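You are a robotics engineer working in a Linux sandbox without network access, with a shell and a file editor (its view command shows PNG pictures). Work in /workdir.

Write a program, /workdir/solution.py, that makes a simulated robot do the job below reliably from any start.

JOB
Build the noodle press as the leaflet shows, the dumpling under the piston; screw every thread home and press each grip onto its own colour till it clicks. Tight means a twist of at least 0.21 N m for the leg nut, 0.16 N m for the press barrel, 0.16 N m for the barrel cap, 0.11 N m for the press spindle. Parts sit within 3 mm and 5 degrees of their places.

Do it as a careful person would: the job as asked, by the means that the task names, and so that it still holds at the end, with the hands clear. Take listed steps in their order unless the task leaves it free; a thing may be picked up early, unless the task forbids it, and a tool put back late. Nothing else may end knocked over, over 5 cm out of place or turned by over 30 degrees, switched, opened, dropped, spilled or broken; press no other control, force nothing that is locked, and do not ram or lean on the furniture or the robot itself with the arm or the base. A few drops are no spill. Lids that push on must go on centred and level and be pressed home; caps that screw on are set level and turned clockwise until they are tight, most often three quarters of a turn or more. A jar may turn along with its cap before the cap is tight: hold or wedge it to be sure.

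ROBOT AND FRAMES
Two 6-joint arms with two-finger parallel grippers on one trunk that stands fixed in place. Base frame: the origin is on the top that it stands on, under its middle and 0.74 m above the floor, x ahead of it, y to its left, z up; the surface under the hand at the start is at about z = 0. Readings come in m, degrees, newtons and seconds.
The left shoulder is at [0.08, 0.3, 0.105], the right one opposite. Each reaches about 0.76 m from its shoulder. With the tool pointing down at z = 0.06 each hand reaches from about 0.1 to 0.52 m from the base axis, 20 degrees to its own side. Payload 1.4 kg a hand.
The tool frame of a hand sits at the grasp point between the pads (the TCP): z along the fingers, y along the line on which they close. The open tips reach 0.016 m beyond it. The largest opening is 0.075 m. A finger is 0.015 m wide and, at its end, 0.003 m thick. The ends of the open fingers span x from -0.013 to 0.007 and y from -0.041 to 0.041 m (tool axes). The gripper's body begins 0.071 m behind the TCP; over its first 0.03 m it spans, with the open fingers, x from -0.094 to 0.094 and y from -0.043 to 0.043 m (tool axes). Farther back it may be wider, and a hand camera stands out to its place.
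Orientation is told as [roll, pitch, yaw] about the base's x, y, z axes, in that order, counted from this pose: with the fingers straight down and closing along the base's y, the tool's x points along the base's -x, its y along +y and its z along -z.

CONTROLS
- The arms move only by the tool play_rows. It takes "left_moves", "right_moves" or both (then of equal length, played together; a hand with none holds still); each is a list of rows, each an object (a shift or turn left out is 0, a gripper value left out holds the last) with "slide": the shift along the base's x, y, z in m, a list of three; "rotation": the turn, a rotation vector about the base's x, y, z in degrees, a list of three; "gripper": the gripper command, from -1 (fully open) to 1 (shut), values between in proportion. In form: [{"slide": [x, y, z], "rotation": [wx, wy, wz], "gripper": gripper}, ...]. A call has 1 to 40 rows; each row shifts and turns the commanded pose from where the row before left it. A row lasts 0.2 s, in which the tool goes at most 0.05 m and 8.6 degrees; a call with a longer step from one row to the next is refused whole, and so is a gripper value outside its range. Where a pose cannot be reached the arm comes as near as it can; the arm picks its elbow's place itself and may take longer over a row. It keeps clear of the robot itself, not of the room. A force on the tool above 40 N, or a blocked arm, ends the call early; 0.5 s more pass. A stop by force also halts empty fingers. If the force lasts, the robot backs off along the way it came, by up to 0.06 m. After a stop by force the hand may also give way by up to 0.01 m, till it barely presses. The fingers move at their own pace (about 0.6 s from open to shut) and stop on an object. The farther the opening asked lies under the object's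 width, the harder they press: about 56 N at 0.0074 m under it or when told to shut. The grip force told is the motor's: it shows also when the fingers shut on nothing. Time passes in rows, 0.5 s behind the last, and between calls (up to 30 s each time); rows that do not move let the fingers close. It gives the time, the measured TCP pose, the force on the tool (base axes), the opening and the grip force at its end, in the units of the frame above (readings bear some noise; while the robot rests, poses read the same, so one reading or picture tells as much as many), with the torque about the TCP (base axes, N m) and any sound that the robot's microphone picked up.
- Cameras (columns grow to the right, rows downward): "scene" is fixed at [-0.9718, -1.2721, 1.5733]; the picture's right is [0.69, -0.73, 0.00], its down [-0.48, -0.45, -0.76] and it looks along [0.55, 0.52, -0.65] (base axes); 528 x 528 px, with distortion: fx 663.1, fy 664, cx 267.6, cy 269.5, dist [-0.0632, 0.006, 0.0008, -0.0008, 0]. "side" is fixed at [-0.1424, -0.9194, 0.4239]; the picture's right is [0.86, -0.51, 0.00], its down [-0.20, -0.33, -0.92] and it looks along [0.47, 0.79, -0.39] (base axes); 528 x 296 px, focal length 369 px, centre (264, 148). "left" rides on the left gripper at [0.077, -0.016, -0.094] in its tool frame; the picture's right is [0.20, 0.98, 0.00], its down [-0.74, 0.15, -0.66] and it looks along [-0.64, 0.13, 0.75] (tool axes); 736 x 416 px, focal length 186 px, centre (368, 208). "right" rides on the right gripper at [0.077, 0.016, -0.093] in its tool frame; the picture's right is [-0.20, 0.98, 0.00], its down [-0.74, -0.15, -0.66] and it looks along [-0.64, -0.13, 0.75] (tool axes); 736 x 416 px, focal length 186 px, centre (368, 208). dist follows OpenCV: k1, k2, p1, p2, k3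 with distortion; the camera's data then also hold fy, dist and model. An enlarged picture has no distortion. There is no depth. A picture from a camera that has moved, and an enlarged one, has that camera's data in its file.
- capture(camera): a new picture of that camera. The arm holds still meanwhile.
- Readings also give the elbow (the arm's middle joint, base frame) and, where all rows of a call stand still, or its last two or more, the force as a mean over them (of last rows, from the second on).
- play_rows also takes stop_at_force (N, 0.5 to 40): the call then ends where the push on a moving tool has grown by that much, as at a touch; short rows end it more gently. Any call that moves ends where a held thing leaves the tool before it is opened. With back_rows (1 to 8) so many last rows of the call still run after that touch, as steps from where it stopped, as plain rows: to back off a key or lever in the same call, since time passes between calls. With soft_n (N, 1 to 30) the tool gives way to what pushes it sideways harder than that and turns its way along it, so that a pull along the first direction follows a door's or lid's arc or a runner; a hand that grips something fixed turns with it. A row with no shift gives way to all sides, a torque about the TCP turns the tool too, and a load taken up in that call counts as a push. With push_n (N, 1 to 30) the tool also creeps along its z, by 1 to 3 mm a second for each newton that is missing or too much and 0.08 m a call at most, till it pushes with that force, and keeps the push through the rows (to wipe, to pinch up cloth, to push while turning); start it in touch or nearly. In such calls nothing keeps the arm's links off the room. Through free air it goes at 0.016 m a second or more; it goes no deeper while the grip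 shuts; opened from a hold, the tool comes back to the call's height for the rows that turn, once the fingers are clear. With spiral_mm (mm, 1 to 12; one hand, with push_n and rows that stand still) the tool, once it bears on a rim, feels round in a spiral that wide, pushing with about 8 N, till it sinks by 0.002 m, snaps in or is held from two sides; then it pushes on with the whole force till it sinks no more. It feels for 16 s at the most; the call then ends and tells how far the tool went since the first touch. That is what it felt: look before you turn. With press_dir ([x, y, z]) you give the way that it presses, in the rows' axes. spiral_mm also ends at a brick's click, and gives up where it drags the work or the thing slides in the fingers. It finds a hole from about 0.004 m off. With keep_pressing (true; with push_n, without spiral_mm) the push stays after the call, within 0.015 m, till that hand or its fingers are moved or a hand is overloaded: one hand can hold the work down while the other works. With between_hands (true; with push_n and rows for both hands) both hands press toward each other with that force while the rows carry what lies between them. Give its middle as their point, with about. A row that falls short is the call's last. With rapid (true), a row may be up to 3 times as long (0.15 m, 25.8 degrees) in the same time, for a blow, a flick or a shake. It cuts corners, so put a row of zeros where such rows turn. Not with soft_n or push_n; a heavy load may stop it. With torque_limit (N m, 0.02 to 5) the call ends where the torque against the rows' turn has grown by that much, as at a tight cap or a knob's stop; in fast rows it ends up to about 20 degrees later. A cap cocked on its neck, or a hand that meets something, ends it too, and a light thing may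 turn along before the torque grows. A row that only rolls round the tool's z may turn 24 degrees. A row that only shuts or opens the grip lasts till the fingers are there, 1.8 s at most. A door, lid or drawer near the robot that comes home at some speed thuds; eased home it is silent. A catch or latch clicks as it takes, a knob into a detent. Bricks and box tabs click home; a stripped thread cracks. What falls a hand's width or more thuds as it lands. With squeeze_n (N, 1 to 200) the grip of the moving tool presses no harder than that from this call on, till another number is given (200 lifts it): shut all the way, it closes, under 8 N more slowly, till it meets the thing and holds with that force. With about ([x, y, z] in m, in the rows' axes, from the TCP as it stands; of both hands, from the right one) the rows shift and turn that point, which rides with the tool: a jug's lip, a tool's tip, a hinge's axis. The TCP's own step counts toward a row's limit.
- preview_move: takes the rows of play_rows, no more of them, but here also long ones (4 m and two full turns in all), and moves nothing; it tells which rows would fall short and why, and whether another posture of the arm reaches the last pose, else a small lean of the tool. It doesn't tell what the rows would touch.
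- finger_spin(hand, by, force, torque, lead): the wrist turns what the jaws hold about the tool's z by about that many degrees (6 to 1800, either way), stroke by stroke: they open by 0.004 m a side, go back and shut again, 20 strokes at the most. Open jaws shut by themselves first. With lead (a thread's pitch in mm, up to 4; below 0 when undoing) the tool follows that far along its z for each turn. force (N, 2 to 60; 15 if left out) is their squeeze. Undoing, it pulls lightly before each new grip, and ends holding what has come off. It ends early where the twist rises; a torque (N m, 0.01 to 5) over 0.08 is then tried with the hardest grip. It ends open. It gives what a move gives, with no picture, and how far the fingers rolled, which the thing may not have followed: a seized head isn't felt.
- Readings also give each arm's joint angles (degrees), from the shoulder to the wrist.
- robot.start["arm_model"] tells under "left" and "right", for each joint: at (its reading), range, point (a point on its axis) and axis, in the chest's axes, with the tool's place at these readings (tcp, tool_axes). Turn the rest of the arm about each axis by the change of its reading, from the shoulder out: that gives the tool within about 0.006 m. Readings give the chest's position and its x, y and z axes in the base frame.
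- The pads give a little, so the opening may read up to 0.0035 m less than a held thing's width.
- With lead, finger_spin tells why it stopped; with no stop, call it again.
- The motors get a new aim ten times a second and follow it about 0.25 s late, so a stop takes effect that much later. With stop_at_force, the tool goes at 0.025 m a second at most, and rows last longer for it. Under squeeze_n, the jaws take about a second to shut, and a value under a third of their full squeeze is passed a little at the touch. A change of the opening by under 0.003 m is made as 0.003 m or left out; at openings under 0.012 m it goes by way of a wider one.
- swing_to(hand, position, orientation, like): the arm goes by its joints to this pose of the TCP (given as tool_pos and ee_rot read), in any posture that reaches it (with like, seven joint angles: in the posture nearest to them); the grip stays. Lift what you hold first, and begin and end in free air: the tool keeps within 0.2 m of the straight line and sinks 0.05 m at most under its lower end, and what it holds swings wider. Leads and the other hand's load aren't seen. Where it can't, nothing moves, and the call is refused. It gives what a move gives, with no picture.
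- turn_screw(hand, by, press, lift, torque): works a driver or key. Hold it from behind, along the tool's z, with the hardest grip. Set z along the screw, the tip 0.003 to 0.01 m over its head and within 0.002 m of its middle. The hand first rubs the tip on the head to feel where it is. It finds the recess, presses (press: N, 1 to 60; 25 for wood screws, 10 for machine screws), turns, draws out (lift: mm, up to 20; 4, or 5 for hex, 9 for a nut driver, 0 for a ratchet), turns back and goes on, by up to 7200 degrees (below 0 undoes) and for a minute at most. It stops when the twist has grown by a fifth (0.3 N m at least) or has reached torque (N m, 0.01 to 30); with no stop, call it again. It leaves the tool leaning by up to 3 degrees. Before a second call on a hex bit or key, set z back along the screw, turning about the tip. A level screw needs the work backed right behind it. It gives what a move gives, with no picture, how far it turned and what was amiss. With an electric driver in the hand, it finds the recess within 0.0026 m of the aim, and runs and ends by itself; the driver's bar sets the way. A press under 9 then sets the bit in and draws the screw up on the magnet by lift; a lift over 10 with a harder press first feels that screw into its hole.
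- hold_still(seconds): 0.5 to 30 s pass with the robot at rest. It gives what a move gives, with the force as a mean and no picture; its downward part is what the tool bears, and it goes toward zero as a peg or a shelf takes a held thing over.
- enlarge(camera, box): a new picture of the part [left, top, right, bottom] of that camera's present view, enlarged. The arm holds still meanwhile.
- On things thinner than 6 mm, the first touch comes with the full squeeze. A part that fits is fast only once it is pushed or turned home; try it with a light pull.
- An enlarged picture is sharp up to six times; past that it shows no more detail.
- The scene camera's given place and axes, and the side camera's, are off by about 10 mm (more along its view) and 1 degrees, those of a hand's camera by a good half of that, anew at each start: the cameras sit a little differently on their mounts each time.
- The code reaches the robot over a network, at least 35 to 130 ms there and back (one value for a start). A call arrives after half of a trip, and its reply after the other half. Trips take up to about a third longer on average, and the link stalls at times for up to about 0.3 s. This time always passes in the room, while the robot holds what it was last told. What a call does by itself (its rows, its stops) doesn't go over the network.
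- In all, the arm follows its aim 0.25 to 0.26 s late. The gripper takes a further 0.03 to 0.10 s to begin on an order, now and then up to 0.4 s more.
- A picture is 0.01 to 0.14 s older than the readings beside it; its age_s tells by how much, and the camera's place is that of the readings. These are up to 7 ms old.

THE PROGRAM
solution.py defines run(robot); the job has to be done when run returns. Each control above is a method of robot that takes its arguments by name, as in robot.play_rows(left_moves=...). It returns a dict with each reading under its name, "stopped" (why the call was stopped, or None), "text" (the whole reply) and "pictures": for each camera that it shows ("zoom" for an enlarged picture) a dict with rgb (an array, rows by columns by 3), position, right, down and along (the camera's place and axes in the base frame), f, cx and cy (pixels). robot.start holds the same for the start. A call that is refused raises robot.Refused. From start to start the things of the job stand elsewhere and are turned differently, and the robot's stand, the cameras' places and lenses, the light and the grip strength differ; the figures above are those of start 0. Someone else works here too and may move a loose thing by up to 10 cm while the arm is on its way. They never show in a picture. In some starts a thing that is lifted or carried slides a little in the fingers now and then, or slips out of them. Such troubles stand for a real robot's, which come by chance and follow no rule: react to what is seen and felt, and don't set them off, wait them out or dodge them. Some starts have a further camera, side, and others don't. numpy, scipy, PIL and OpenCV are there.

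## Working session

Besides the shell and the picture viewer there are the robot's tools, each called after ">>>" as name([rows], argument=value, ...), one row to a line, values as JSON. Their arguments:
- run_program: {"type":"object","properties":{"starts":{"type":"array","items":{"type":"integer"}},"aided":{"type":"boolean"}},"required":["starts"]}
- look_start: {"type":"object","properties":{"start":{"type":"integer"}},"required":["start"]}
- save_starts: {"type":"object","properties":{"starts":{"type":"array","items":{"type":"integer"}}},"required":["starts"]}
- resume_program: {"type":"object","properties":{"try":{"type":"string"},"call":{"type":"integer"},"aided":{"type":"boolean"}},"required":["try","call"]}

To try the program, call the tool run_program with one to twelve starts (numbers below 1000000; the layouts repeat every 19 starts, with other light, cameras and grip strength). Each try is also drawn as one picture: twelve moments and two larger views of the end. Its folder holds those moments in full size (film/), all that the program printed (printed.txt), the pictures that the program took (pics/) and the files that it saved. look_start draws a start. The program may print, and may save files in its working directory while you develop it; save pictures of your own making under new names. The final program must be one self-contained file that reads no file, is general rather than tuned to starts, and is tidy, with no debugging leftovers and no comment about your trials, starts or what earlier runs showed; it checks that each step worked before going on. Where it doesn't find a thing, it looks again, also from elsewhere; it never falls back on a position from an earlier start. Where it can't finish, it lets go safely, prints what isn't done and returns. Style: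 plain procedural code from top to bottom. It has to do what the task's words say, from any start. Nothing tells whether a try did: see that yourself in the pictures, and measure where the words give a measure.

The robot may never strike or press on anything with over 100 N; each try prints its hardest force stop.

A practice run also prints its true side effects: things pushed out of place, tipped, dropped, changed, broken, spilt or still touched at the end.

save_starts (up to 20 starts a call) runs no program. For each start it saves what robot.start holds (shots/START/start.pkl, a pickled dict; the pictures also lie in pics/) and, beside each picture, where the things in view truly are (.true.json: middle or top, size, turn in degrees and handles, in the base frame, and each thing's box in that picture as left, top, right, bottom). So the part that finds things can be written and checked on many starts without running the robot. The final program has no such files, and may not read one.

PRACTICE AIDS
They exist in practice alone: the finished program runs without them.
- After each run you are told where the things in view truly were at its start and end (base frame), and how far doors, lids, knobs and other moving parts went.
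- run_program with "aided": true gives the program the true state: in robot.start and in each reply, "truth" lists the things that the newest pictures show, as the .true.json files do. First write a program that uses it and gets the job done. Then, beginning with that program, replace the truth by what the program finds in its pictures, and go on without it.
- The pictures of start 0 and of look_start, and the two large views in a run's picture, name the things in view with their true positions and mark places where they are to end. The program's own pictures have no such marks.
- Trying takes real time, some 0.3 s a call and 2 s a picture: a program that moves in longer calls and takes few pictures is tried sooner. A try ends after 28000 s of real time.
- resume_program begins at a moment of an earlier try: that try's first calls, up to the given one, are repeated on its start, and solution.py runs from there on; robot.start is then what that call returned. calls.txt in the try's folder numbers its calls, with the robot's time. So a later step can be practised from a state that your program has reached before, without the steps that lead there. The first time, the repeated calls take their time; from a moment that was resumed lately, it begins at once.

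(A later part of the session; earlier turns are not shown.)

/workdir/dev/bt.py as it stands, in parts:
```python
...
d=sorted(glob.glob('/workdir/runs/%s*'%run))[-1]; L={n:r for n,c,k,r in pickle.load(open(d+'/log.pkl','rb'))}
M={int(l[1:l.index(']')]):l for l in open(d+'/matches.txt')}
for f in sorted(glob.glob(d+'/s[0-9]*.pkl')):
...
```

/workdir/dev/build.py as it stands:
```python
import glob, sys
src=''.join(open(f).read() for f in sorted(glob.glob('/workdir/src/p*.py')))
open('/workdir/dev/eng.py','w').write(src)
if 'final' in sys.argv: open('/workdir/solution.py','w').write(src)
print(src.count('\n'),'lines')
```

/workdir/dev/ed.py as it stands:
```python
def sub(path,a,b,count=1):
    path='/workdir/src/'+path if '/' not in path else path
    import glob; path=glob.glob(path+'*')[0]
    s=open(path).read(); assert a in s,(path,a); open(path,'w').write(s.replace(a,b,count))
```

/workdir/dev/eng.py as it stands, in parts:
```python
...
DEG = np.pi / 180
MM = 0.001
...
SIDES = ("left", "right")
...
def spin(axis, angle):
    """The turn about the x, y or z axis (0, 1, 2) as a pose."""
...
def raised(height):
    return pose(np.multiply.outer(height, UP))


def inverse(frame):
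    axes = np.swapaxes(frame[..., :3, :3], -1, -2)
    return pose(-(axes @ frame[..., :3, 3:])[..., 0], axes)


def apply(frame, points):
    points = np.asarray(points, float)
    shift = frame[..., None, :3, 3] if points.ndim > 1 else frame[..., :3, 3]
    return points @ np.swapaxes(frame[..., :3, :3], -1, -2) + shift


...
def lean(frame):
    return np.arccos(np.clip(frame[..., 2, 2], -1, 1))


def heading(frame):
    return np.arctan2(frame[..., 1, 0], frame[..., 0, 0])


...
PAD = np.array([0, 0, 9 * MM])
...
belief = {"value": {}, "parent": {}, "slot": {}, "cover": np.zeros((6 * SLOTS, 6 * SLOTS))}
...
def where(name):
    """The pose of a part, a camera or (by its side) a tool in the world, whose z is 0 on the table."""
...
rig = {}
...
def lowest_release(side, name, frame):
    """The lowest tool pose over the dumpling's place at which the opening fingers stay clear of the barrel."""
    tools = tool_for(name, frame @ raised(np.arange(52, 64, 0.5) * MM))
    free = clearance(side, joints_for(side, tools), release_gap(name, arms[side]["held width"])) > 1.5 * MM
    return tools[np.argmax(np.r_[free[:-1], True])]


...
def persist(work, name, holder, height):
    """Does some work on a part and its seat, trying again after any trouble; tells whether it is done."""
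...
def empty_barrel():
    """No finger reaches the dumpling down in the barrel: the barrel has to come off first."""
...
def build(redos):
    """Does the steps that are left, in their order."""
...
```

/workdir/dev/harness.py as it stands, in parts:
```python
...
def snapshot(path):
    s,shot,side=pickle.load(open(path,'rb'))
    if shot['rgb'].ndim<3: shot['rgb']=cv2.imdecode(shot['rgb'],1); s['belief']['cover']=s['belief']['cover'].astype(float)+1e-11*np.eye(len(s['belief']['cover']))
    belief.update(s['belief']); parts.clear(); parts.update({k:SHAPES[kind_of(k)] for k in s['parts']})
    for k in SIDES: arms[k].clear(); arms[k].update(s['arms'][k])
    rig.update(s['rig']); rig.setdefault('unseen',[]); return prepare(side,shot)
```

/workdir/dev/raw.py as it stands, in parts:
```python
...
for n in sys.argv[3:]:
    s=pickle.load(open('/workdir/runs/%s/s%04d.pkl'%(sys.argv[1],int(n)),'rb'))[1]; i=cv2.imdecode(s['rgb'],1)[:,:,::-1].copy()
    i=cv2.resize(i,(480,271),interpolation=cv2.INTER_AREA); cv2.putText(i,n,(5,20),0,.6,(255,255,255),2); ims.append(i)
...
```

```bash
cd /workdir && cat src/p1_arm.py src/p5_motion.py
```

```text
"""Builds the noodle press of the leaflet with two arms and their hand cameras.

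One Kalman filter holds the arms' calibration and the pose of every part. It is fed by
fitting the parts' edges in the hand cameras' pictures. Lengths are in m, angles in radians.
"""

import re

import cv2
import numpy as np
from scipy.spatial import ConvexHull
from scipy.spatial.transform import Rotation

DEG = np.pi / 180
MM = 0.001
UP = np.array([0.0, 0.0, 1.0])
SIDES = ("left", "right")
OTHER = {"left": "right", "right": "left"}
chance = np.random.default_rng(1)


# ---------------------------------------------------------------- poses

def turn(vector):
    return Rotation.from_rotvec(vector).as_matrix()


def turn_vector(axes):
    return Rotation.from_matrix(axes).as_rotvec()


def pose(position=(0, 0, 0), axes=np.eye(3)):
    position = np.asarray(position, float)
    frame = np.zeros(np.broadcast_shapes(position.shape[:-1], axes.shape[:-2]) + (4, 4))
    frame[..., :3, :3], frame[..., :3, 3], frame[..., 3, 3] = axes, position, 1
    return frame


def spin(axis, angle):
    """The turn about the x, y or z axis (0, 1, 2) as a pose."""
    frame = np.zeros(np.shape(angle) + (4, 4)) + np.eye(4)
    a, b = (axis + 1) % 3, (axis + 2) % 3
    frame[..., a, a] = frame[..., b, b] = np.cos(angle)
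    frame[..., b, a], frame[..., a, b] = np.sin(angle), -np.sin(angle)
    return frame


def raised(height):
    return pose(np.multiply.outer(height, UP))


def inverse(frame):
    axes = np.swapaxes(frame[..., :3, :3], -1, -2)
    return pose(-(axes @ frame[..., :3, 3:])[..., 0], axes)


def apply(frame, points):
    points = np.asarray(points, float)
    shift = frame[..., None, :3, 3] if points.ndim > 1 else frame[..., :3, 3]
    return points @ np.swapaxes(frame[..., :3, :3], -1, -2) + shift


def nudge(twist):
    return pose(twist[..., :3], turn(twist[..., 3:]))


def twist_of(frame):
    return np.concatenate([frame[..., :3, 3], turn_vector(frame[..., :3, :3])], axis=-1)


def adjoint(frame):
    """Carries a small motion given in the frame's own axes over to its parent's."""
    result = np.zeros((6, 6))
    result[:3, :3] = result[3:, 3:] = frame[:3, :3]
    result[:3, 3:] = np.cross(frame[:3, 3], frame[:3, :3].T).T
    return result


def between(first, last, shares):
    """Poses on the straight way from one pose to another."""
    return first @ nudge(np.multiply.outer(shares, twist_of(inverse(first) @ last)))


def length(vectors):
    return np.linalg.norm(vectors, axis=-1)


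def lean(frame):
    return np.arccos(np.clip(frame[..., 2, 2], -1, 1))


def heading(frame):
    return np.arctan2(frame[..., 1, 0], frame[..., 0, 0])


# ---------------------------------------------------------------- the arms as they are drawn

ROOT = {"left": np.array([0.06, 0.3, 0.105]), "right": np.array([0.06, -0.3, 0.105])}
LINKS = np.array([[0, 0, 0], [0.02, 0, 0], [0, 0, 0.264], [0.245, 0, 0.06], [0, 0, -0.074], [0, 0, 0]])
LINK_MASS = np.array([0, 1.4, 0.95, 0.4, 0.35, 0.6])
LINK_MIDDLE = np.array([[0, 0, 0], [0, 0, 0.132], [0.13, 0, 0.05], [0, 0, -0.06], [0, 0, -0.01], [0, 0, -0.07]])
JOINT_AXIS = (2, 1, 1, 1, 0, 2)
JOINT_LOW = np.array([-170, -86, -65, -176, -72, -116]) * DEG
JOINT_HIGH = np.array([170, 116, 83, -3, 72, 116]) * DEG
DOWNWARD = spin(1, np.pi)
WRIST_TO_TOOL = pose([-0.044, 0, -0.1663]) @ DOWNWARD
WIDEST = 0.075


def chain(joints):
    """The six links' frames and the tool's, seen from the arm's root."""
    frames = [np.eye(4)]
    for index in range(6):
        frames.append(frames[-1] @ pose(LINKS[index]) @ spin(JOINT_AXIS[index], joints[..., index]))
    return np.stack(frames[1:] + [frames[-1] @ WRIST_TO_TOOL], axis=-3)


def solve_chain(tool):
    """The joint angles for tool poses seen from the arm's root; the arm is stretched toward those that are too far."""
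    wrist = tool @ inverse(WRIST_TO_TOOL)
    swing = np.arctan2(wrist[..., 1, 3], wrist[..., 0, 3])
    local = spin(2, -swing) @ wrist
    pitch = np.arctan2(local[..., 0, 2], local[..., 2, 2])
    tilt = -np.arcsin(np.clip(local[..., 1, 2], -1, 1))
    roll = np.arctan2(local[..., 1, 0], local[..., 1, 1])
    out = local[..., 0, 3] - LINKS[1, 0] - LINKS[4, 2] * np.sin(pitch)
    up = local[..., 2, 3] - LINKS[4, 2] * np.cos(pitch)
    upper, fore = LINKS[2, 2], length(LINKS[3])
    span = np.clip(np.hypot(out, up), 0.05, upper + fore - 1e-6)
    shoulder = np.arctan2(out, up) - np.arccos((upper**2 + span**2 - fore**2) / (2 * upper * span))
    elbow = np.arccos((span**2 - upper**2 - fore**2) / (2 * upper * fore)) - np.arctan2(LINKS[3, 0], LINKS[3, 2])
    return np.stack([swing, shoulder, elbow, pitch - shoulder - elbow, tilt, roll], axis=-1)


def joint_room(joints):
    """How far the nearest joint is from its stop; below zero for what can't be reached."""
    return np.nan_to_num(np.minimum(joints - JOINT_LOW, JOINT_HIGH - joints).min(axis=-1), nan=-9.0)


def gravity_torques(joints):
    frames = chain(joints)[..., :6, :, :]
    middles = (frames[..., :3, :3] @ LINK_MIDDLE[..., None])[..., 0] + frames[..., :3, 3]
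    torques = []
    for index, axis in enumerate(JOINT_AXIS):
        lever = LINK_MASS[index:] @ (middles[..., index:, :] - frames[..., index, None, :3, 3])
        torques.append((np.cross(lever, -9.81 * UP) * frames[..., index, :3, axis]).sum(axis=-1))
    return np.stack(torques, axis=-1)


def camera_mount(side):
    mirror = 1 if side == "left" else -1
    right, along = np.array([0.2028 * mirror, 0.9792, 0]), np.array([-0.6428, 0.1332 * mirror, 0.7544])
    axes = Rotation.from_matrix(np.c_[right, np.cross(along, right), along]).as_matrix()
    return pose([0.0775, -0.016 * mirror, -0.093], axes)


# ---------------------------------------------------------------- moving

TRAVEL_ROOM = 0.018
FRICTION = np.array([0.05, 0.15, 0.15, 0.6, 0.38, 0.55]) * DEG
rig = {}


class Trouble(Exception):
    """A step did not go as planned."""


def read_tool(reply, side):
    axes = Rotation.from_euler("xyz", reply[side + "_ee_rot"], degrees=True).as_matrix()
    return pose(reply[side + "_tool_pos"] - ROOT[side], axes) @ DOWNWARD


def note_reading(reply):
    for side in SIDES:
        arms[side]["gap"] = reply[side + "_finger_gap"]
        arms[side]["grip"] = reply[side + "_finger_force"]
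        arms[side]["force"] = np.array(reply[side + "_wrist_force"])
        arms[side]["torque"] = np.array(reply[side + "_ft_torque"])
        note_joints(side, solve_chain(read_tool(reply, side)))


def start_afresh(side):
    """At the start and after a stop, the motors are told to stay where they are."""
    arm = arms[side]
    arm.update({"told": arm["joints"], "aim": arm["joints"], "way": 0.0})


def order(control, **arguments):
    """Calls one of the robot's controls, and notices when a part has left a hand."""
    try:
        reply = getattr(rig["robot"], control)(**arguments)
    except rig["robot"].Refused as refusal:
        raise Trouble(str(refusal)) from None
    for sound in re.findall("snap|click|pop", str(reply.get("heard"))):
        rig["clicked"] = sound != "pop"
    if "left_tool_pos" in reply:
        note_reading(reply)
        reply["stopped"] = reply["stopped"] or ("out of reach" if "out of reach" in reply["text"] else None)
        for side in SIDES:
            stopped = reply["stopped"] if side + "_moves" in arguments else None
            if stopped:
                start_afresh(side)
            for name in held_by(side):
                if arms[side]["gap"] < arms[side]["least gap"] or "left the tool" in str(stopped):
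                    lose(name)
                    raise Trouble("it slipped out of the hand")
    return reply


def lose(name):
    """Forgets a part, but for where it was last."""
    rig["last seen"][name] = where(name)
    if belief["parent"][name] not in SIDES:
        rig["last rest"][name] = belief["parent"][name], belief["value"][name]
    parts.pop(name, None)


def held_by(side):
    return [name for name in parts if belief["parent"][name] == side]


def rows_along(tools):
    return [{"slide": (last[:3, 3] - first[:3, 3]).tolist(),
             "rotation": (turn_vector(last[:3, :3] @ first[:3, :3].T) / DEG).tolist()} for first, last in zip(tools, tools[1:])]


def tell_motors(side, joints, touch=False):
    """The poses, from the last one told, that take the joints through these readings in spite of their friction.

    A miss of the last aim, the more so after a long way through free air, shows where the command truly stands.
    """
    arm = arms[side]
    gain, limit = 1 - 0.65 * np.exp(-arm["way"] / (25 * DEG)), 0.1 * DEG * (arm["way"] > 0) + 0.03 * arm["way"]
    told = arm["told"] - np.clip(gain * (arm["aim"] - arm["joints"]), -limit, limit)
    steps, leads = np.diff(np.vstack([arm["joints"], joints]), axis=0), [np.zeros(6)]
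    for step in steps:
        leads.append(np.clip(leads[-1] + step / (0.12 * DEG), -1, 1))
    commands = np.vstack([told, joints + FRICTION * leads[1:]])
    arm.update({"told": commands[-1], "aim": joints[-1], "way": 0.0 if touch else length(steps).sum()})
    return chain(commands)[:, 6]


def rows_through(tools, pace):
    """Rows along a fine path of poses, at that share of the full speed, easing in and out."""
    steps = twist_of(inverse(tools[:-1]) @ tools[1:])
    efforts = np.r_[0, np.cumsum(np.maximum(length(steps[:, :3]) / 0.048, length(steps[:, 3:]) / (8.3 * DEG)) + 1e-9)]
    count = int(np.ceil(efforts[-1] / pace + (1 if efforts[-1] > 0.6 * pace else 0)))
    shares = np.r_[0.5, np.ones(count - 2), 0.5] if count > 1 else np.ones(1)
    marks = np.interp(np.cumsum(shares) / shares.sum() * efforts[-1], efforts, np.arange(len(tools)))
    indices = np.minimum(marks.astype(int), len(steps) - 1)
    return rows_along([tools[0], *tools[indices] @ nudge((marks - indices)[:, None] * steps[indices])])


def grip_row(gap):
    return {"gripper": float(np.clip(1 - 2 * gap / WIDEST, -1, 1))}


def play(side, joints, pace=1.0, gap=None, touch=False, **options):
    """Sets the fingers' gap, if given, and sends the arm through these joint readings; tells why it was stopped."""
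    if np.isnan(joints).any():
        return "out of reach"
    rows = rows_through(tell_motors(side, np.atleast_2d(joints), touch), pace) + [{"slide": [0, 0, 0]}]
    rows = rows if gap is None else [grip_row(gap)] + rows
    for first in range(0, len(rows), 40):
        stopped = order("play_rows", **{side + "_moves": rows[first:first + 40]}, rapid=bool(pace > 1), **options)["stopped"]
        if stopped and re.search("force|blocked", stopped):
            arms[side]["knocks"] = arms[side].get("knocks", 0) + 1
            raise Trouble("the hand met something")
        if stopped:
            return stopped
    return None


def slide_to(side, tool, pace=0.5, **options):
    """Takes the tool straight to a true pose."""
    return play(side, joints_for(side, between(where(side), tool, np.linspace(0, 1, 13)[1:])), pace, **options)


def set_gap(side, gap, **options):
    return order("play_rows", **{side + "_moves": [grip_row(gap)]}, **options)


def room_from_robot(side, joints, balls):
    """How far balls in the tool's frame are from the arms' feet and from their own arm, as the robot reckons it."""
    frames, across = chain(joints), np.r_[ROOT[OTHER[side]] - ROOT[side], 0]
    hand, room = moved_balls(frames[:, 6], balls), np.full(len(joints), 1.0)
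    fixed = np.vstack([FOOT_BALLS, FOOT_BALLS + across, ARM_BALLS[0] + across])
    body = np.concatenate([np.broadcast_to(fixed, (len(joints), *fixed.shape)), moved_balls(frames[:, 0], ARM_BALLS[0]),
                           moved_balls(frames[:, 1], ARM_BALLS[1][:3])], axis=1)
    for ball in np.moveaxis(body, 1, 0):
        near = length(ball[:, :3] - apply(frames[:, 6], (0, 0, -0.07))) < 0.24
        gaps = length(hand[near, :, :3] - ball[near, None, :3]) - hand[near, :, 3] - ball[near, 3:]
        room[near] = np.minimum(room[near], gaps.min(axis=1))
    return np.maximum(room - 4 * MM, room / 3)


def room_from_unseen(balls):
    """How far balls are from where missing parts may be; within that, room shrinks slowly so that known things still count."""
    gaps = [balls[..., 2] - rig["floor"], *(length(balls[..., :3] - ball[:3]) - ball[3] for ball in rig["unseen"])]
    room = (np.min(gaps, axis=0) - balls[..., 3]).min(axis=1)
    return np.maximum(room, 0.01 + room / 10)


def clearance(side, joints, gap, load=None, skip=()):
    """The least distance between the arm, with a load of balls in its tool's frame, and all but the skipped parts or arm."""
    reachable = joint_room(joints) > 0
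    result = np.full(reachable.shape, -1.0)
    if not reachable.any():
        return result
    balls = arm_balls(side, joints[reachable], gap, links=(3, 2, 1))
    hand = hand_balls(gap)
    if load is not None:
        balls = np.concatenate([moved_balls(true_chain(side, joints[reachable])[:, 6], load), balls], axis=1)
    centres, radii = balls[..., :3], balls[..., 3]
    wall = where("leaflet")[0, 3] + 0.19 if "leaflet" in parts else 0.45 + 0.55 * centres[..., 2]
    gaps = np.minimum(centres[..., 2], wall - centres[..., 0])
    for name, model in parts.items():
        if name not in skip and belief["parent"][name] != side:
            frame = where(name)
            near = length(centres - apply(frame, model["middle"])) < model["radius"] + radii + 0.035
            if near.any():
                gaps[near] = np.minimum(gaps[near], distance_to(model, apply(inverse(frame), centres[near])))
    other = arm_balls(OTHER[side], arms[OTHER[side]]["joints"], arms[OTHER[side]]["gap"])
    other = other[(other[:, 3] > 0.004) & (OTHER[side] not in skip)]
    for ball in other[(length(other[:, None, :3] - centres[:, ::8].reshape(-1, 3)) < 0.2).any(axis=1)]:
        gaps = np.minimum(gaps, length(centres - ball[:3]) - ball[3] - 0.02)
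    own = room_from_robot(side, joints[reachable], hand if load is None else np.vstack([hand, load]))
    result[reachable] = np.min([(gaps - radii).min(axis=1), room_from_unseen(balls), own], axis=0, initial=0.035)
    return result


def near_the_robot(tools):
    return length(tools[:, None, :2, 3] - [ROOT["left"][:2], ROOT["right"][:2], (0, 0)]).min() < 0.21


def refused_rows(side, joints):
    """The steps between these joint readings at which the robot, which keeps clear of itself, would fall short."""
    if not near_the_robot(true_chain(side, joints)[:, 6]):
        return []
    text = order("preview_move", **{side + "_moves": rows_along(chain(joints)[:, 6])})["text"]
    refused = re.search(r"fall short: row ([\d, ]+)", text)
    return [int(row) for row in re.findall(r"\d+", refused.group(1))] if refused else []


def load_balls(name, in_hand):
    samples = np.vstack(parts[name]["edges"])[::8, :3]
    points = apply(in_hand, np.vstack([parts[name]["corners"][::2], samples]))
    return np.c_[points, np.zeros(len(points))]


def load_of(side):
    return load_balls(held_by(side)[0], belief["value"][held_by(side)[0]]) if held_by(side) else None


def joint_line(first, last):
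    return np.linspace(first, last, 2 + int(length((last - first) * [1, 1, 1, 0.6, 0.6, 0.4]) / 0.025))


def room_at(side, joints):
    """The clearance of the arm with its present grip and load."""
    return clearance(side, np.clip(joints, JOINT_LOW + 1e-3, JOINT_HIGH - 1e-3), arms[side]["gap"], load_of(side))


def way_out(side, joints, wanted=0.7 * TRAVEL_ROOM):
    """Joint readings close by, with more room, that the arm can go to straight from these."""
    for _ in range(3):
        room = room_at(side, joints[None])[0]
        if room > wanted:
            return
        twists = chance.normal(size=(200, 6)) * [0.012, 0.008, 0.012, 0.15, 0.15, 0.05] + [0, 0, -0.022, 0, 0, 0]
        ends = joints_for(side, true_chain(side, joints)[6] @ nudge(twists))
        ends, turns = ends[joint_room(ends) > DEG], length(twists[joint_room(ends) > DEG, 3:])
        rooms = room_at(side, np.linspace(joints, ends, 8)[1:])
        worth = np.where(rooms.min(axis=0) > min(room, 3 * MM) - MM, rooms[-1] + 2 * rooms.min(axis=0) - 0.02 * turns, -1)
        if not len(ends) or worth.max() == -1:
            return
        joints = ends[worth.argmax()]
        yield joints


def get_clear(side):
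    for joints in way_out(side, arms[side]["joints"]):
        play(side, joint_line(arms[side]["joints"], joints)[1:], 0.5)


def free_ways(side, start, goal, detours, room=TRAVEL_ROOM):
    """Ways to the goal that touch nothing known, as their corners in joint readings; they are grown from both ends."""
    ends = np.array([start, goal])
    slack = room_at(side, ends) - MM

    def free(first, last):
        joints = joint_line(first, last)
        needed = np.minimum(room, (slack + 0.03 * length(joints[:, None] - ends)).min(axis=1))
        return all((room_at(side, joints[some]) >= needed[some]).all() for some in (slice(None, None, 5), slice(None)))

    if free(start, goal):
        yield [start, goal]
    vias = chance.normal(size=(4 * detours, 6)) * [0.25, 0.35, 0.35, 0.4, 0.3, 0.3] + [0, -0.3, -0.1, 0, 0, 0]
    vias = vias * chance.uniform(0.2, 1.5, (len(vias), 1)) + start + (goal - start) * chance.uniform(-0.1, 1.1, (len(vias), 1))
    vias = vias[(joint_room(vias) > 4 * DEG) & (room_at(side, vias) > room + 0.005)]
    trees = [[start]], [[goal]]
    for via in vias[np.argsort(length(vias - start) + length(vias - goal))][:detours]:
        joined = []
        for tree in trees:
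            nearest = tree[:1] + sorted(tree[1:], key=lambda way: length(way[-1] - via) + len(way))[:3]
            grown = next(([way + [via]] for way in nearest if len(way) < 4 and free(way[-1], via)), [])
            tree += grown
            joined += grown
        if len(joined) == 2:
            yield joined[0] + joined[1][-2::-1]


def ways_to(side, goal):
    """The straight way if it is free, then ways that first leave and last enter any narrow place."""
    start = arms[side]["joints"]
    yield from free_ways(side, start, goal, 0)
    for wanted, room in TRAVEL_ROOM * np.array([(0.7, 1), (1.7, 0.8), (1.7, 0.6)]):
        out, into = [start, *way_out(side, start, wanted)], [goal, *way_out(side, goal, wanted)]
        for _, corners in zip(range(8), free_ways(side, out[-1], into[-1], 120, room)):
            yield out[:-1] + corners + into[-2::-1]


def steps_along(corners):
    """A way in as many steps as a preview takes."""
    count = min(12, 36 // (len(corners) - 1))
    return np.vstack([corners[0], *(np.linspace(*leg, 1 + count)[1:] for leg in zip(corners, corners[1:]))])


def permitted(side, tools, gap):
    """Whether the robot would let the hand go to these poses."""
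    if not near_the_robot(tools):
        return True
    if abs(arms[side]["gap"] - gap) > 2 * MM and not held_by(side):
        set_gap(side, gap, squeeze_n=200)
    park(OTHER[side])
    goals = joints_for(side, tools)
    steps = steps_along(next(ways_to(side, goals[0]), [arms[side]["joints"], goals[0]]))
    return max(refused_rows(side, np.vstack([steps, goals[1:]])), default=0) < len(steps) - 1


def travel(side, goal):
    """Takes the arm around all known things to these joint readings; tells whether it arrived."""
    for corners in ways_to(side, goal) if joint_room(goal) > 0 else ():
        if not refused_rows(side, steps_along(corners)):
            legs = zip(corners, corners[1:])
            stopped = any(play(side, joint_line(*leg)[1:], 0.75 if held_by(side) else 1.0) for leg in legs)
            return not stopped and length(arms[side]["joints"] - goal) < 6 * DEG
    return False


def come_to(side, tool):
    """Travels to a true pose in a narrow place, the last of the way slowly; tells whether it arrived."""
    goal = joints_for(side, tool)
    way = [goal, *way_out(side, goal)] if joint_room(goal) > 0 else [goal]
    return travel(side, way.pop()) and not any(
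        play(side, joint_line(arms[side]["joints"], joints)[1:], 0.4) for joints in way[::-1])
```

```bash
cd /workdir && cat dev/dudrop4.py | head -70; cat dev/harness.py; cat dev/traced.py; sed -n 95,150p src/p2_shapes.py
```

```text
from harness import *
import glob
rows=[]
for f in sorted(glob.glob('/workdir/runs/*/log.pkl')):
    if int(f.split('/')[-2][:3])<60: continue
    try: L=pickle.load(open(f,'rb'))
    except Exception: continue
    def get(d,w): 
        r=[t for t in d.get('truth') or [] if t['name']==w]; return r[0] if r else None
    prev=None
    for i,(n,c,kw,d) in enumerate(L):
        du,ba=get(d,'rice dumpling'),get(d,'press barrel')
        if not du or not ba or 'left_tool_pos' not in d: continue
        rel=(np.array(du['centre'])-ba['centre'])*1000
        if prev is not None and np.hypot(*prev[0][:2])<6 and 48>prev[0][2]>25 and rel[2]<0 and np.hypot(*rel[:2])<6:
            side='left' if 'left_moves' in kw else 'right'
            fin=[(get(x[3],'rice dumpling'),get(x[3],'press barrel')) for x in L[i:i+4]]; fin=[x for x in fin if x[0] and x[1]][-1]
            fr=(np.array(fin[0]['centre'])-fin[1]['centre'])*1000
            try:
                sn=[s for s in sorted(glob.glob(os.path.dirname(f)+'/s*.pkl')) if int(s[-8:-4])<n][-1]
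                snapshot(sn); note_reading(prev[2]); bz=(inverse(where('barrel'))@where('dumpling'))[2,3]/MM-3; pad=apply(inverse(where('dumpling'))@where(side),PAD)[2]/MM
            except Exception: bz=pad=0
            dy=(fin[0]['yaw']-prev[3]+180)%360-180; mv=np.hypot(*(fr-prev[0])[:2])
            rows.append((round(prev[4]*1000-115.4,1),round(bz,1),'%s p%.0f t%d F%.0f %s %.1f'%(f.split('/')[-2][:3],pad,prev[1]%180,prev[2][side+'_finger_force'],'clean' if mv<1.5 and abs(dy)<2 else 'BOUNCE',np.hypot(*fr[:2]))))
        prev=(rel,du['tilt'],d,du['yaw'],du['centre'][2])
last=None
for z,bz,r in sorted(rows):
    if z!=last: print('\nfall',z,end=': ')
    last=z; print('[%.1f %s]'%(bz,r),end=' ')
import sys, time, pickle, traceback, os
from dbg import *
import eng
H={'n':0,'log':[],'truth':{},'t0':time.time(),'verbose':False,'last':None}
_order=eng.order
def order(control,**kw):
    t=time.time()
    H['n']+=1
    try: r=_order(control,**kw)
    except Trouble as e: print('   [%d] TROUBLE in order: %s'%(H['n'],e)); raise
    H['wait']=H.get('wait',0)+time.time()-t
    if r.get('truth'): H['truth']=r['truth']
    d={k:v for k,v in r.items() if k not in('pictures',)}
    d['pictures']={c:{a:b for a,b in p.items() if a!='rgb'} for c,p in r.get('pictures',{}).items()}
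    H['log'].append((H['n'],control,kw,d))
    if 'left_tool_pos' in r: H['last']=r
    extra=[l for l in r.get('text','').split('\n') if l and not l.startswith(('left_','right_','chest','t:','left joints','right joints','truth','stops so far','hardest press'))] if control not in('capture','enlarge','preview_move') else []
    if extra: print('   [%d] %s'%(H['n'],' | '.join(extra)[:200]))
    return r
eng.order=order
def state(): return dict(belief=belief,parts=list(parts),arms=arms,rig={k:v for k,v in rig.items() if k!='robot'},n=H['n'])
def checkpoint(label):
    pickle.dump(state(),open('ck_%d.pkl'%H['n'],'wb'))
    print('== [%d] %s  sim %.0f real %.0f (waiting %.0f)'%(H['n'],label,H['last']['t'] if H['last'] else 0,time.time()-H['t0'],H.get('wait',0)))
def restore(run,n,robot=None):
    import glob
    s=pickle.load(open(glob.glob(f'/workdir/runs/{run}*/ck_{n}.pkl')[0],'rb'))
    belief.update(s['belief']); parts.clear(); parts.update({k:SHAPES[kind_of(k)] for k in s['parts']})
    for k in SIDES: arms[k].clear(); arms[k].update(s['arms'][k])
    rig.update(s['rig']); rig['robot']=robot; H['n']=s['n']
    rig.setdefault('table span',np.array([-.33,.33])); rig.setdefault('last seen',{}); rig.setdefault('last rest',{}); rig.setdefault('base astray',False); rig.setdefault('unrest',0); rig.setdefault('unseen',[]); rig['done']={k:belief['value'][k] for k in rig.get('done',[])}; rig.setdefault('mat',np.zeros((0,3)))
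    if robot is not None and 'told' not in arms['left']: note_reading(robot.start); [start_afresh(s) for s in SIDES]
    if robot is not None: note_reading(robot.start); H['last']=robot.start; H['truth']=robot.start.get('truth',[])
    if 'mount 1' not in parts:
        add_part("pole", pose(-ROOT["left"]), FIXED, "left root")
        for number, side in enumerate(SIDES, 1): add_part(f"mount {number}", raised(-ROOT[side][2]), FIXED, side + " root")
def dump(): pickle.dump(H['log'],open('log.pkl','wb'))
def gauge(tr):
    """world <- truth transform from matched parts"""
    A=[];B=[]
    for n in('base','dish','plate','barrel','cap','spindle','die','piston'):
        if n in parts and n in tr: A.append(tr[n][:2,3]); B.append(where(n)[:2,3])
    A=np.array(A);B=np.array(B)
    k=length(A-B-(A-B)[0])<.04; A=A[k];B=B[k]
    a=A-A.mean(0);b=B-B.mean(0); ang=np.arctan2((a[:,0]*b[:,1]-a[:,1]*b[:,0]).sum(),(a*b).sum()+1e-9)
    return pose([*B.mean(0),0])@spin(2,ang)@pose([*-A.mean(0),0])
def compare(truth):
    tr=truth_poses(truth); G=gauge(tr); print('  gauge',mmdeg(twist_of(G))[[0,1,5]],end=' '); errs=[]
    for n,T in tr.items():
        c=[m for m in parts if kind_of(m)==kind_of(n)]; T=G@T
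        if not c: continue
        ax=SHAPES[kind_of(n)]['middle']*[0,0,1]; mid=apply(T,ax); m=min(c,key=lambda m:length(apply(where(m),ax)-mid)); d=(apply(where(m),ax)-mid)/MM
        if length(d)>4: print('OFF',n,d.round(0),end='; ')
        else: errs.append(length(d))
    print('median %.1f'%np.median(errs),'missing:',[n for n in LOOSE_PARTS+('leaflet','spindle') if n not in parts])
def guard(work):
    def run(robot):
        try: work(robot)
        except Exception: traceback.print_exc(file=sys.stdout)
        finally: checkpoint('end'); dump()
    return run
def save(pic,name,**kw): cv2.imwrite(name+'.png',overlay(pic,**kw)[:,:,::-1])
PICS=[]
_track_all=eng.track_all
def track_all(picture,first=()):
    r=_track_all(picture,first)
    if H.get('show'):
        open('matches.txt','a').write('[%d] '%H['n']+' '.join('%s %.2f'%(k,v) for k,v in r.items() if v is not None)+'\n')
        st=state(); st['belief']=belief|{'cover':belief['cover'].astype(np.float32)}
        pickle.dump((st,{'rgb':cv2.imencode('.jpg',picture['rgb'],[cv2.IMWRITE_JPEG_QUALITY,97])[1],'f':picture['f'],'cx':picture['centre'][0]+.5,'cy':picture['centre'][1]+.5},picture['side']),open('s%04d.pkl'%H['n'],'wb'))
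    return r
eng.track_all=track_all
def tell(label,side,name=None,frame=None):
    r=H['last']
    print('[%d] t%.0f %s'%(H['n'],r['t'],label),'F',np.round(r.get(side+'_mean force',r[side+'_wrist_force']),1),'T',np.round(r[side+'_ft_torque'],2),'gap %.1f/%.0fN'%(r[side+'_finger_gap']/MM,r[side+'_finger_force']),'' if name is None else mmdeg(miss_of(name,frame)).round(1))
def truth_of(word):
    return [(t['centre'],t['yaw'],t['tilt'],t['foot_top_z']) for t in H['truth'] if word in t['name']]

def snapshot(path):
    s,shot,side=pickle.load(open(path,'rb'))
    if shot['rgb'].ndim<3: shot['rgb']=cv2.imdecode(shot['rgb'],1); s['belief']['cover']=s['belief']['cover'].astype(float)+1e-11*np.eye(len(s['belief']['cover']))
    belief.update(s['belief']); parts.clear(); parts.update({k:SHAPES[kind_of(k)] for k in s['parts']})
    for k in SIDES: arms[k].clear(); arms[k].update(s['arms'][k])
    rig.update(s['rig']); rig.setdefault('unseen',[]); return prepare(side,shot)
from harness import *
import builtins
def near_truth(name):
    if name not in parts: return []
    return [(t[0][:2],t[1],t[2],t[3][0]) for t in truth_of(kind_of(name).split()[0] if 'grip' in name else kind_of(name)) if length(t[0]-middle_of(name))<.035][:1]
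def wrap(fn,before=None,after=None):
    f=getattr(eng,fn)
    def g(*a,**k):
        x=before(*a,**k) if before else None
        r=f(*a,**k)
        if after: after(r,x,*a,**k)
        return r
    setattr(eng,fn,g)
def now(): return '[%d t%.0f]'%(H['n'],H['last']['t'])
def F(side): r=H['last']; return 'F%s T%.2f g%.1f'%(np.round(r[side+'_wrist_force']).astype(int),r[side+'_ft_torque'][2],r[side+'_finger_gap']/MM)
def rel(name,holder,seat): return mmdeg(miss_of(name,where(holder)@seat)).round(1)[:5] if name in parts else None
wrap('take',lambda name,plan: print(now(),'take',name,plan['side'],'cost %.2f placing %.2f tilt %.0f'%(plan['cost'],plan['placing'],lean(plan['grasp']@DOWNWARD)/DEG),where(name)[:3,3].round(3)))
wrap('set_down',lambda side,name,frames: print(now(),'set down',name))
wrap('look_at_fit',lambda side,name,holder,seat: rel(name,holder,seat),lambda r,x,side,name,holder,seat: print('  ',now(),'fit',x,rel(name,holder,seat),F(side),near_truth(name)))
wrap('enter',None,lambda r,x,side,name,holder,seat: print('  ',now(),'entered' if r else 'NOT ENTERED',rel(name,holder,seat),F(side)))
wrap('wind',None,lambda r,x,side,name,angle,pace,*a,**o: print('  ',now(),'wind %.0f/%.0f tilt %.0f z%.1f'%(r[0]/DEG,angle/DEG,lean(where(side)@DOWNWARD)/DEG,where(name)[2,3]/MM),F(side),near_truth(name)))
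wrap('height_in_thread',None,lambda r,x,side,name,holder,seat: print('  ',now(),'height %.1f'%(r/MM)))
wrap('find',lambda name,*a: print(now(),'find',name),lambda r,x,name,*a: print(now(),'found',name,where(name)[:3,3].round(3),'lean %.0f'%(lean(where(name))/DEG),near_truth(name)))
def _done(r,x,work,name,holder,height):
    print(now(),'DONE' if r else 'FAILED',name,'REMOVED' if work is eng.remove else '',near_truth(name)); checkpoint(name)
wrap('persist',None,_done)
def do(*names):
    for step in STEPS:
        if step[0] in names: assert eng.persist(eng.install,*step)
_ins=eng.inspect
def _inspect(side,*names,**k):
    r=_ins(side,*names,**k)
    if names[-1]=='dumpling' and len(names)==2 and belief['parent']['dumpling']=='barrel': print('  ',now(),'dumpling match %.2f'%r[1],(belief['value']['dumpling'][:3,3]/MM).round(1))
    return r
eng.inspect=_inspect
def _askew(r,x,*a):
    t={t['name']:t for t in H['truth']}; d=[v for k,v in t.items() if 'dumpling' in k]; b=[v for k,v in t.items() if k=='press barrel']
    print(now(),'ASKEW' if r else 'lies true',(belief['value']['dumpling'][:2,3]/MM).round(1),'truth',(np.subtract(d[0]['centre'],b[0]['centre'])/MM).round(1) if d and b else None,d[0]['tilt'] if d else None)
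wrap('lies_askew',None,_askew)
wrap('lower',None,lambda r,x,side,name,frame: print('  ',now(),'lowered',mmdeg(miss_of(name,frame)).round(1)[:5],F(side),near_truth(name)))
def _stock(r,x):
    compare(H['truth']) if H['truth'] else None; checkpoint('stock')
wrap('take_stock',None,_stock)
_fl=eng.fit_loosely
def _loose(name,picture,dev,*a):
    r=_fl(name,picture,dev,*a)
    if r and abs(dev[0]-.0025)<1e-6: print('  ',now(),'way round',name,'%.2f'%r['match'])
    return r
eng.fit_loosely=_loose
_tk=eng.track
def _track(name,picture):
    v=belief['value'][name]; r=_tk(name,picture)
    if belief['parent'][name] in SIDES:
        d=twist_of(inverse(v)@belief['value'][name])
        if length(d[3:5])>5*DEG or length(d[:3])>4*MM: print('  ',now(),'SLID',name,'%.2f'%r,mmdeg(d).round(1))
    return r
eng.track=_track
def whole(robot):
    H['last']=robot.start; H['truth']=robot.start.get('truth',[]); H['show']=1
    eng.run(robot)

wrap('look_from_elsewhere',None,lambda r,x,side,name: print('  ',now(),'looked from elsewhere',name,'%.2f'%r,near_truth(name)))

_lr=eng.likely_rests
def _likely(name,picture,spots):
    g=_lr(name,picture,spots)
    st=state(); st['belief']=belief|{'cover':belief['cover'].astype(np.float32)}; st['comb']=(name,spots,H['truth'])
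    pickle.dump((st,{'rgb':cv2.imencode('.jpg',picture['rgb'],[cv2.IMWRITE_JPEG_QUALITY,97])[1],'f':picture['f'],'cx':picture['centre'][0]+.5,'cy':picture['centre'][1]+.5},picture['side']),open('c%04d.pkl'%H['n'],'wb'))
    if g[0][0]>.45: print('  ',now(),'comb',['%.2f'%a for a,b in g],g[0][1][:3,3].round(3))
    return g
eng.likely_rests=_likely
def all_truth(name): return [(t[0][:2],t[2],t[3][0]) for t in truth_of(kind_of(name).split()[0] if 'grip' in name else kind_of(name))]
wrap('comb',lambda name,*a: print('  ',now(),'combing; truth',all_truth(name)))
def stress(names,seed=0,sigma=.05):
    rng=np.random.default_rng(seed); left=set(names); _hover=eng.hover
    def hover(side,name,goals,rise,sweep=0.):
        if name in left and rise!=.02:
            left.discard(name); way=reachable_goals(side,name,goals,rise,sweep)[0]
            for _ in range(20):
                if travel(side,joints_for(side,pose([*rng.normal(size=2)*sigma,rise+rng.uniform(.0,.03)])@tool_for(name,goals[way]))): break
            print(now(),'DROP',name,'at',where(name)[:3,3].round(3),'base',where('base')[:2,3].round(3))
            lose(name); set_gap(side,arms[side]['gap']+.01); raise Trouble('dropped')
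        return _hover(side,name,goals,rise,sweep)
    eng.hover=hover

def yaws(): return [t['yaw'] for w in ('press spindle','barrel cap','press barrel','press base') for t in H['truth'] if t['name']==w]
wrap('tighten',lambda side,name,*a: print('  ',now(),'tighten',name,yaws()),lambda r,x,side,name,*a: print('  ',now(),'tightened',r,'twist %.2f'%twist_on(side,name),F(side),yaws()))
wrap('come_to_pinch',None,lambda r,x,name: print('  ',now(),'pinch',name,r[0],yaws(),near_truth(name)))
wrap('wind',None,lambda r,x,side,name,angle,*a,**o: print('  ',now(),'nip %.1f twist %.2f'%(r[0]/DEG,twist_on(side,name)),F(side),yaws()) if name=='spindle' and abs(angle)<4*DEG else 0)

def _print(*a,**k):
    e=sys.exc_info()[1]
    if e is not None and not isinstance(e,Trouble): traceback.print_exc(file=sys.stdout)
    builtins.print(*a,**k)
eng.print=_print

def stress2(names,seed=0,low=.15,high=.9):
    rng=np.random.default_rng(seed); left=H['left']=set(names); _hover=eng.hover
    def hover(side,name,goals,rise,sweep=0.):
        if name in left and rise!=.02:
            left.discard(name); way=reachable_goals(side,name,goals,rise,sweep)[0]
            corners=next(ways_to(side,joints_for(side,raised(rise)@tool_for(name,goals[way]))))
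            path=np.vstack([joint_line(a,b)[1:] for a,b in zip(corners,corners[1:])]); u=rng.uniform(low,high)
            path=path[:max(3,int(u*len(path)))]; rows=rows_through(tell_motors(side,path),.75)
            gap=arms[side]['gap']; rows[-1].update(grip_row(gap+.012)); rows+=[{'slide':[0,0,0]}]*2
            frame=where(name); attach(name,None); lr=rig['last rest'].get(name)
            for k in range(0,len(rows),40): eng.order('play_rows',**{side+'_moves':rows[k:k+40]})
            believe(name,where(side)@inverse(true_chain(side,corners[0])[6])@frame,FIXED); start_afresh(side)
            print(now(),'DROP',name,'u %.2f at'%u,where(name)[:3,3].round(3),'base',where('base')[:2,3].round(3))
            lose(name); rig['last rest'][name]=lr; set_gap(side,0); raise Trouble('dropped')
        return _hover(side,name,goals,rise,sweep)
    eng.hover=hover
def skip_screwing(*kinds):
    f=eng.screw_home
    eng.screw_home=lambda side,name,holder,seat: eng.withdraw(side) if kind_of(name) in kinds else f(side,name,holder,seat)
wrap('plan_rescue',None,lambda r,x,name: print(now(),'RESCUE',name,r['side'],'%.1f'%r['cost']) or r.update(placing=0))
def go_on():
    f=eng.persist
    eng.persist=lambda w,name,holder,h: f(w,name,holder,h) or kind_of(name) in ('nut','die','dumpling','piston','dish')
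def traced_run(robot):
    import contextlib
    with open('trace.txt','w',buffering=1) as f, contextlib.redirect_stdout(f):
        guard(whole)(robot)
    L=open('trace.txt').read().split('\n')
    keep=[l[:130] for l in L if l and not l.startswith((' ','==','[')) and 'dropped' not in l or 'FAILED' in l]
    print('\n'.join(keep[-25:]))
def _hf(side):
    z=[where(side)[2,3]]; f=eng.slide_to
    def s(*a,**k):
        r=f(*a,**k); z.append(where(side)[2,3]); return r
    eng.slide_to=s
    try: r=_holds(side)
    finally: eng.slide_to=f
    print('  ',now(),'pull',r,(np.diff(z)/MM).round(1),F(side),truth_of('press base')); return r
_holds=eng.holds_fast if hasattr(eng,'holds_fast') else None; eng.holds_fast=_hf
        "dark", 3,
        turned([(99.7, 0), (99.7, 13), (98, 14), (46.4, 14), (46.4, 18), (42.3, 18), (39, 14), (0, 14)], (0, 1, 3, 4)),
        *three_times(block(11.4, 11.4, 14, 35.7, (80, 0), "top bottom sides"),
                     {"edges": ring_of(oblong(7.2, 7.2, 35.7, (80, 0)))})),
    "dish": shape("pale", 0, turned([(0, 0), (38, 0), (55.7, 28), (36, 2), (0, 2)], (1, 2), (1,))),
    "leg": shape(
        "pale", 4, block(7, 7, 0, 70.4, shown="top bottom sides"), turned([(4, 70.4), (4, 95), (3, 96), (0, 96)], (2,), (0,))),
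    "plate": shape(
        "red", 3,
        turned([(20.7, 0), (39, 0), (39, 10), (31.3, 10), (31.3, 17), (27.6, 17), (27.6, 10), (20.7, 10), (20.7, 0)], (4, 5)),
        *three_times(
            block(23.5, 13, 0, 10, (56.5, 0)), turned([(13, 0), (13, 10), (5, 10), (5, 0), (13, 0)], (2,), at=(80, 0)),
            {"edges": [one for z in (0, 10) for one in (
                arc(13, z, (80, 0), (-90, 90)), arc(39, z, span=(23, 97)),
                line((38, 13, z), (80, 13, z)), line((38, -13, z), (80, -13, z)))]})),
    "nut": shape(
        "brass", 0, turned([(4.2, 0), (8, 0), (8, 4), (13.8, 4), (13.8, 13.7), (4.2, 14), (4.2, 0)], range(6), (1, 3))),
    "die": shape("pale", 0, turned([(0, 0), (27, 0), (27, 15), (24.5, 15), (24.5, 3), (0, 3)], (1, 2, 3), (1,))),
    "barrel": shape("brass", 0, turned(
        [(31.5, 0), (35.6, 0), (35.6, 17.1), (27.5, 19.1), (27.5, 78), (24.7, 78), (24.7, 15), (31.5, 15), (31.5, 0)],
        (1, 2, 3, 4, 5), (1, 3))),
    "dumpling": shape("pale", 0, turned(
        [(0, 0), (15.8, 0), (20.2, 6), (21, 18), (20.2, 30), (15.8, 36), (0, 36)], (1, 2, 3, 4, 5), (1, 2, 3, 4))),
    "piston": shape(
        "pale", 0, turned([(0, 0), (24, 0), (24, 10), (8, 10), (8, 29), (7, 30), (0, 30)], (1, 2, 5), (1, 3))),
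    "cap": shape("brass", 0, turned(
        [(28, 0), (30.7, 0.3), (30.7, 10.4), (30.7, 12.6), (29.8, 13.5), (15.5, 13.5), (15.5, 26.3), (15, 26.8), (6.2, 26.8),
         (6.2, 10), (28, 10), (28, 0)], (0, 1, 2, 3, 5, 6, 8, 9, 10), (1, 5))),
    "spindle": shape(
        "pale", 1, rounded_block(52, 7.9, 52.1, 60.9, 2), turned([(0, 0), (4.8, 0), (5.8, 1.5), (5.8, 52)], (1,), (2,)),
        *[turned([(7.4, 61.3), (3.87, 61.3), (3.87, 78.1), (3, 79), (0, 79)], (0, 3), (1,), (x, 0)) for x in PIN_X.values()]),
    "red grip": grip_shape("red"),
    "green grip": grip_shape("green"),
    "rack": shape(
        "brown", 2, block(30, 105, 0, 6, shown="top"), *[block(15.5, 15.5, 6, 28, (0, y), "top") for y in RACK_SLOTS]),
    "leaflet": shape(
        "pale", 1, solid([(x, y, z) for y in (-213, 213) for x, z in ((0, 0), (157, 266), (190, 0))]),
        {"edges": ring_of([(0, -213, 3), (0, 213, 3), (157, 213, 266), (157, -213, 266)])}),
    "pole": shape("dark", 0, turned([(47, 0), (47, 90), (22, 110), (22, 380), (80, 420), (80, 600)])),
    "mount": shape("dark", 2, block(39, 103, 0, 10)),
}
PAD = np.array([0, 0, 9 * MM])
FINGER = faces_of(np.array(
    [(x, y, z) for x, z, thick in ((7.5, 16, 3), (-7, 16, 3), (-62, -40, 18), (-62, -60, 24), (7.5, -60, 24))
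     for y in (0, thick)]) * MM)


def finger_balls():
    """Balls (x, y, z, radius) that fill the finger on the tool's +y side when the hand is shut."""
    balls = []
    for z, radius in ((14, 2), (9, 2.3), (3, 3), (-5, 4), (-15, 5.5), (-28, 8), (-44, 11)):
        back = z - 21 + 1.3 * radius
        balls += [(x, radius, z, radius) for x in np.linspace(7 - radius, back, 3 + int((7 - back) / (3 * radius)))]
    return np.array(balls + [(x, 12, -58, 13) for x in (-4, -30, -56, -82)]) * MM
```

```bash
cd /workdir && PYTHONPATH=dev:$PYTHONPATH python - <<'E'
from ed import sub
sub('pa','''    """No finger reaches the dumpling down in the barrel: the barrel has to come off first."""''','''    """Takes the barrel off, as no finger reaches down in it, and the dumpling out; tells whether that worked."""''')
sub('pa','''    if persist(remove, "barrel", "plate", 10):
        persist(remove, "dumpling", "die", 3)
''','''    return persist(remove, "barrel", "plate", 10) and persist(remove, "dumpling", "die", 3)
''')
sub('pa','''            empty_barrel()
            build(redos - 1)
''','''            build(redos - 1 if empty_barrel() else 0)
''')
E
python dev/build.py; cat > /tmp/lr.py <<'E'
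from harness import *
import glob
for run in sorted(glob.glob('/workdir/runs/105_*')):
    T=open(run+'/matches.txt').read().split('\n')
    ns=[int(l[1:l.index(']')]) for l in T if l.split('] ')[-1].startswith('barrel') and 'dumpling' in l]
    for n in ns:
        snapshot(run+'/s%04d.pkl'%n); side=belief['parent']['dumpling']
        if side in SIDES:
            rig.setdefault('floor',0)
            here=inverse(where('barrel'))@where('dumpling')
            if here[2,3]>.07: continue
            frame=where('barrel')@raised(3*MM)@spin(2,heading(here))
            t=lowest_release(side,'dumpling',frame)
            print(run[-3:],n,'now %.1f'%(here[2,3]/MM-3),'release %.1f'%((inverse(frame)@t@belief['value']['dumpling'])[2,3]/MM),'pad %.1f'%(apply(inverse(belief['value']['dumpling']),PAD)[2]/MM),'tilt %.0f'%(180-lean(t)/DEG))
E
PYTHONPATH=dev:$PYTHONPATH timeout 300 python /tmp/lr.py
```

```text
2893 lines
```

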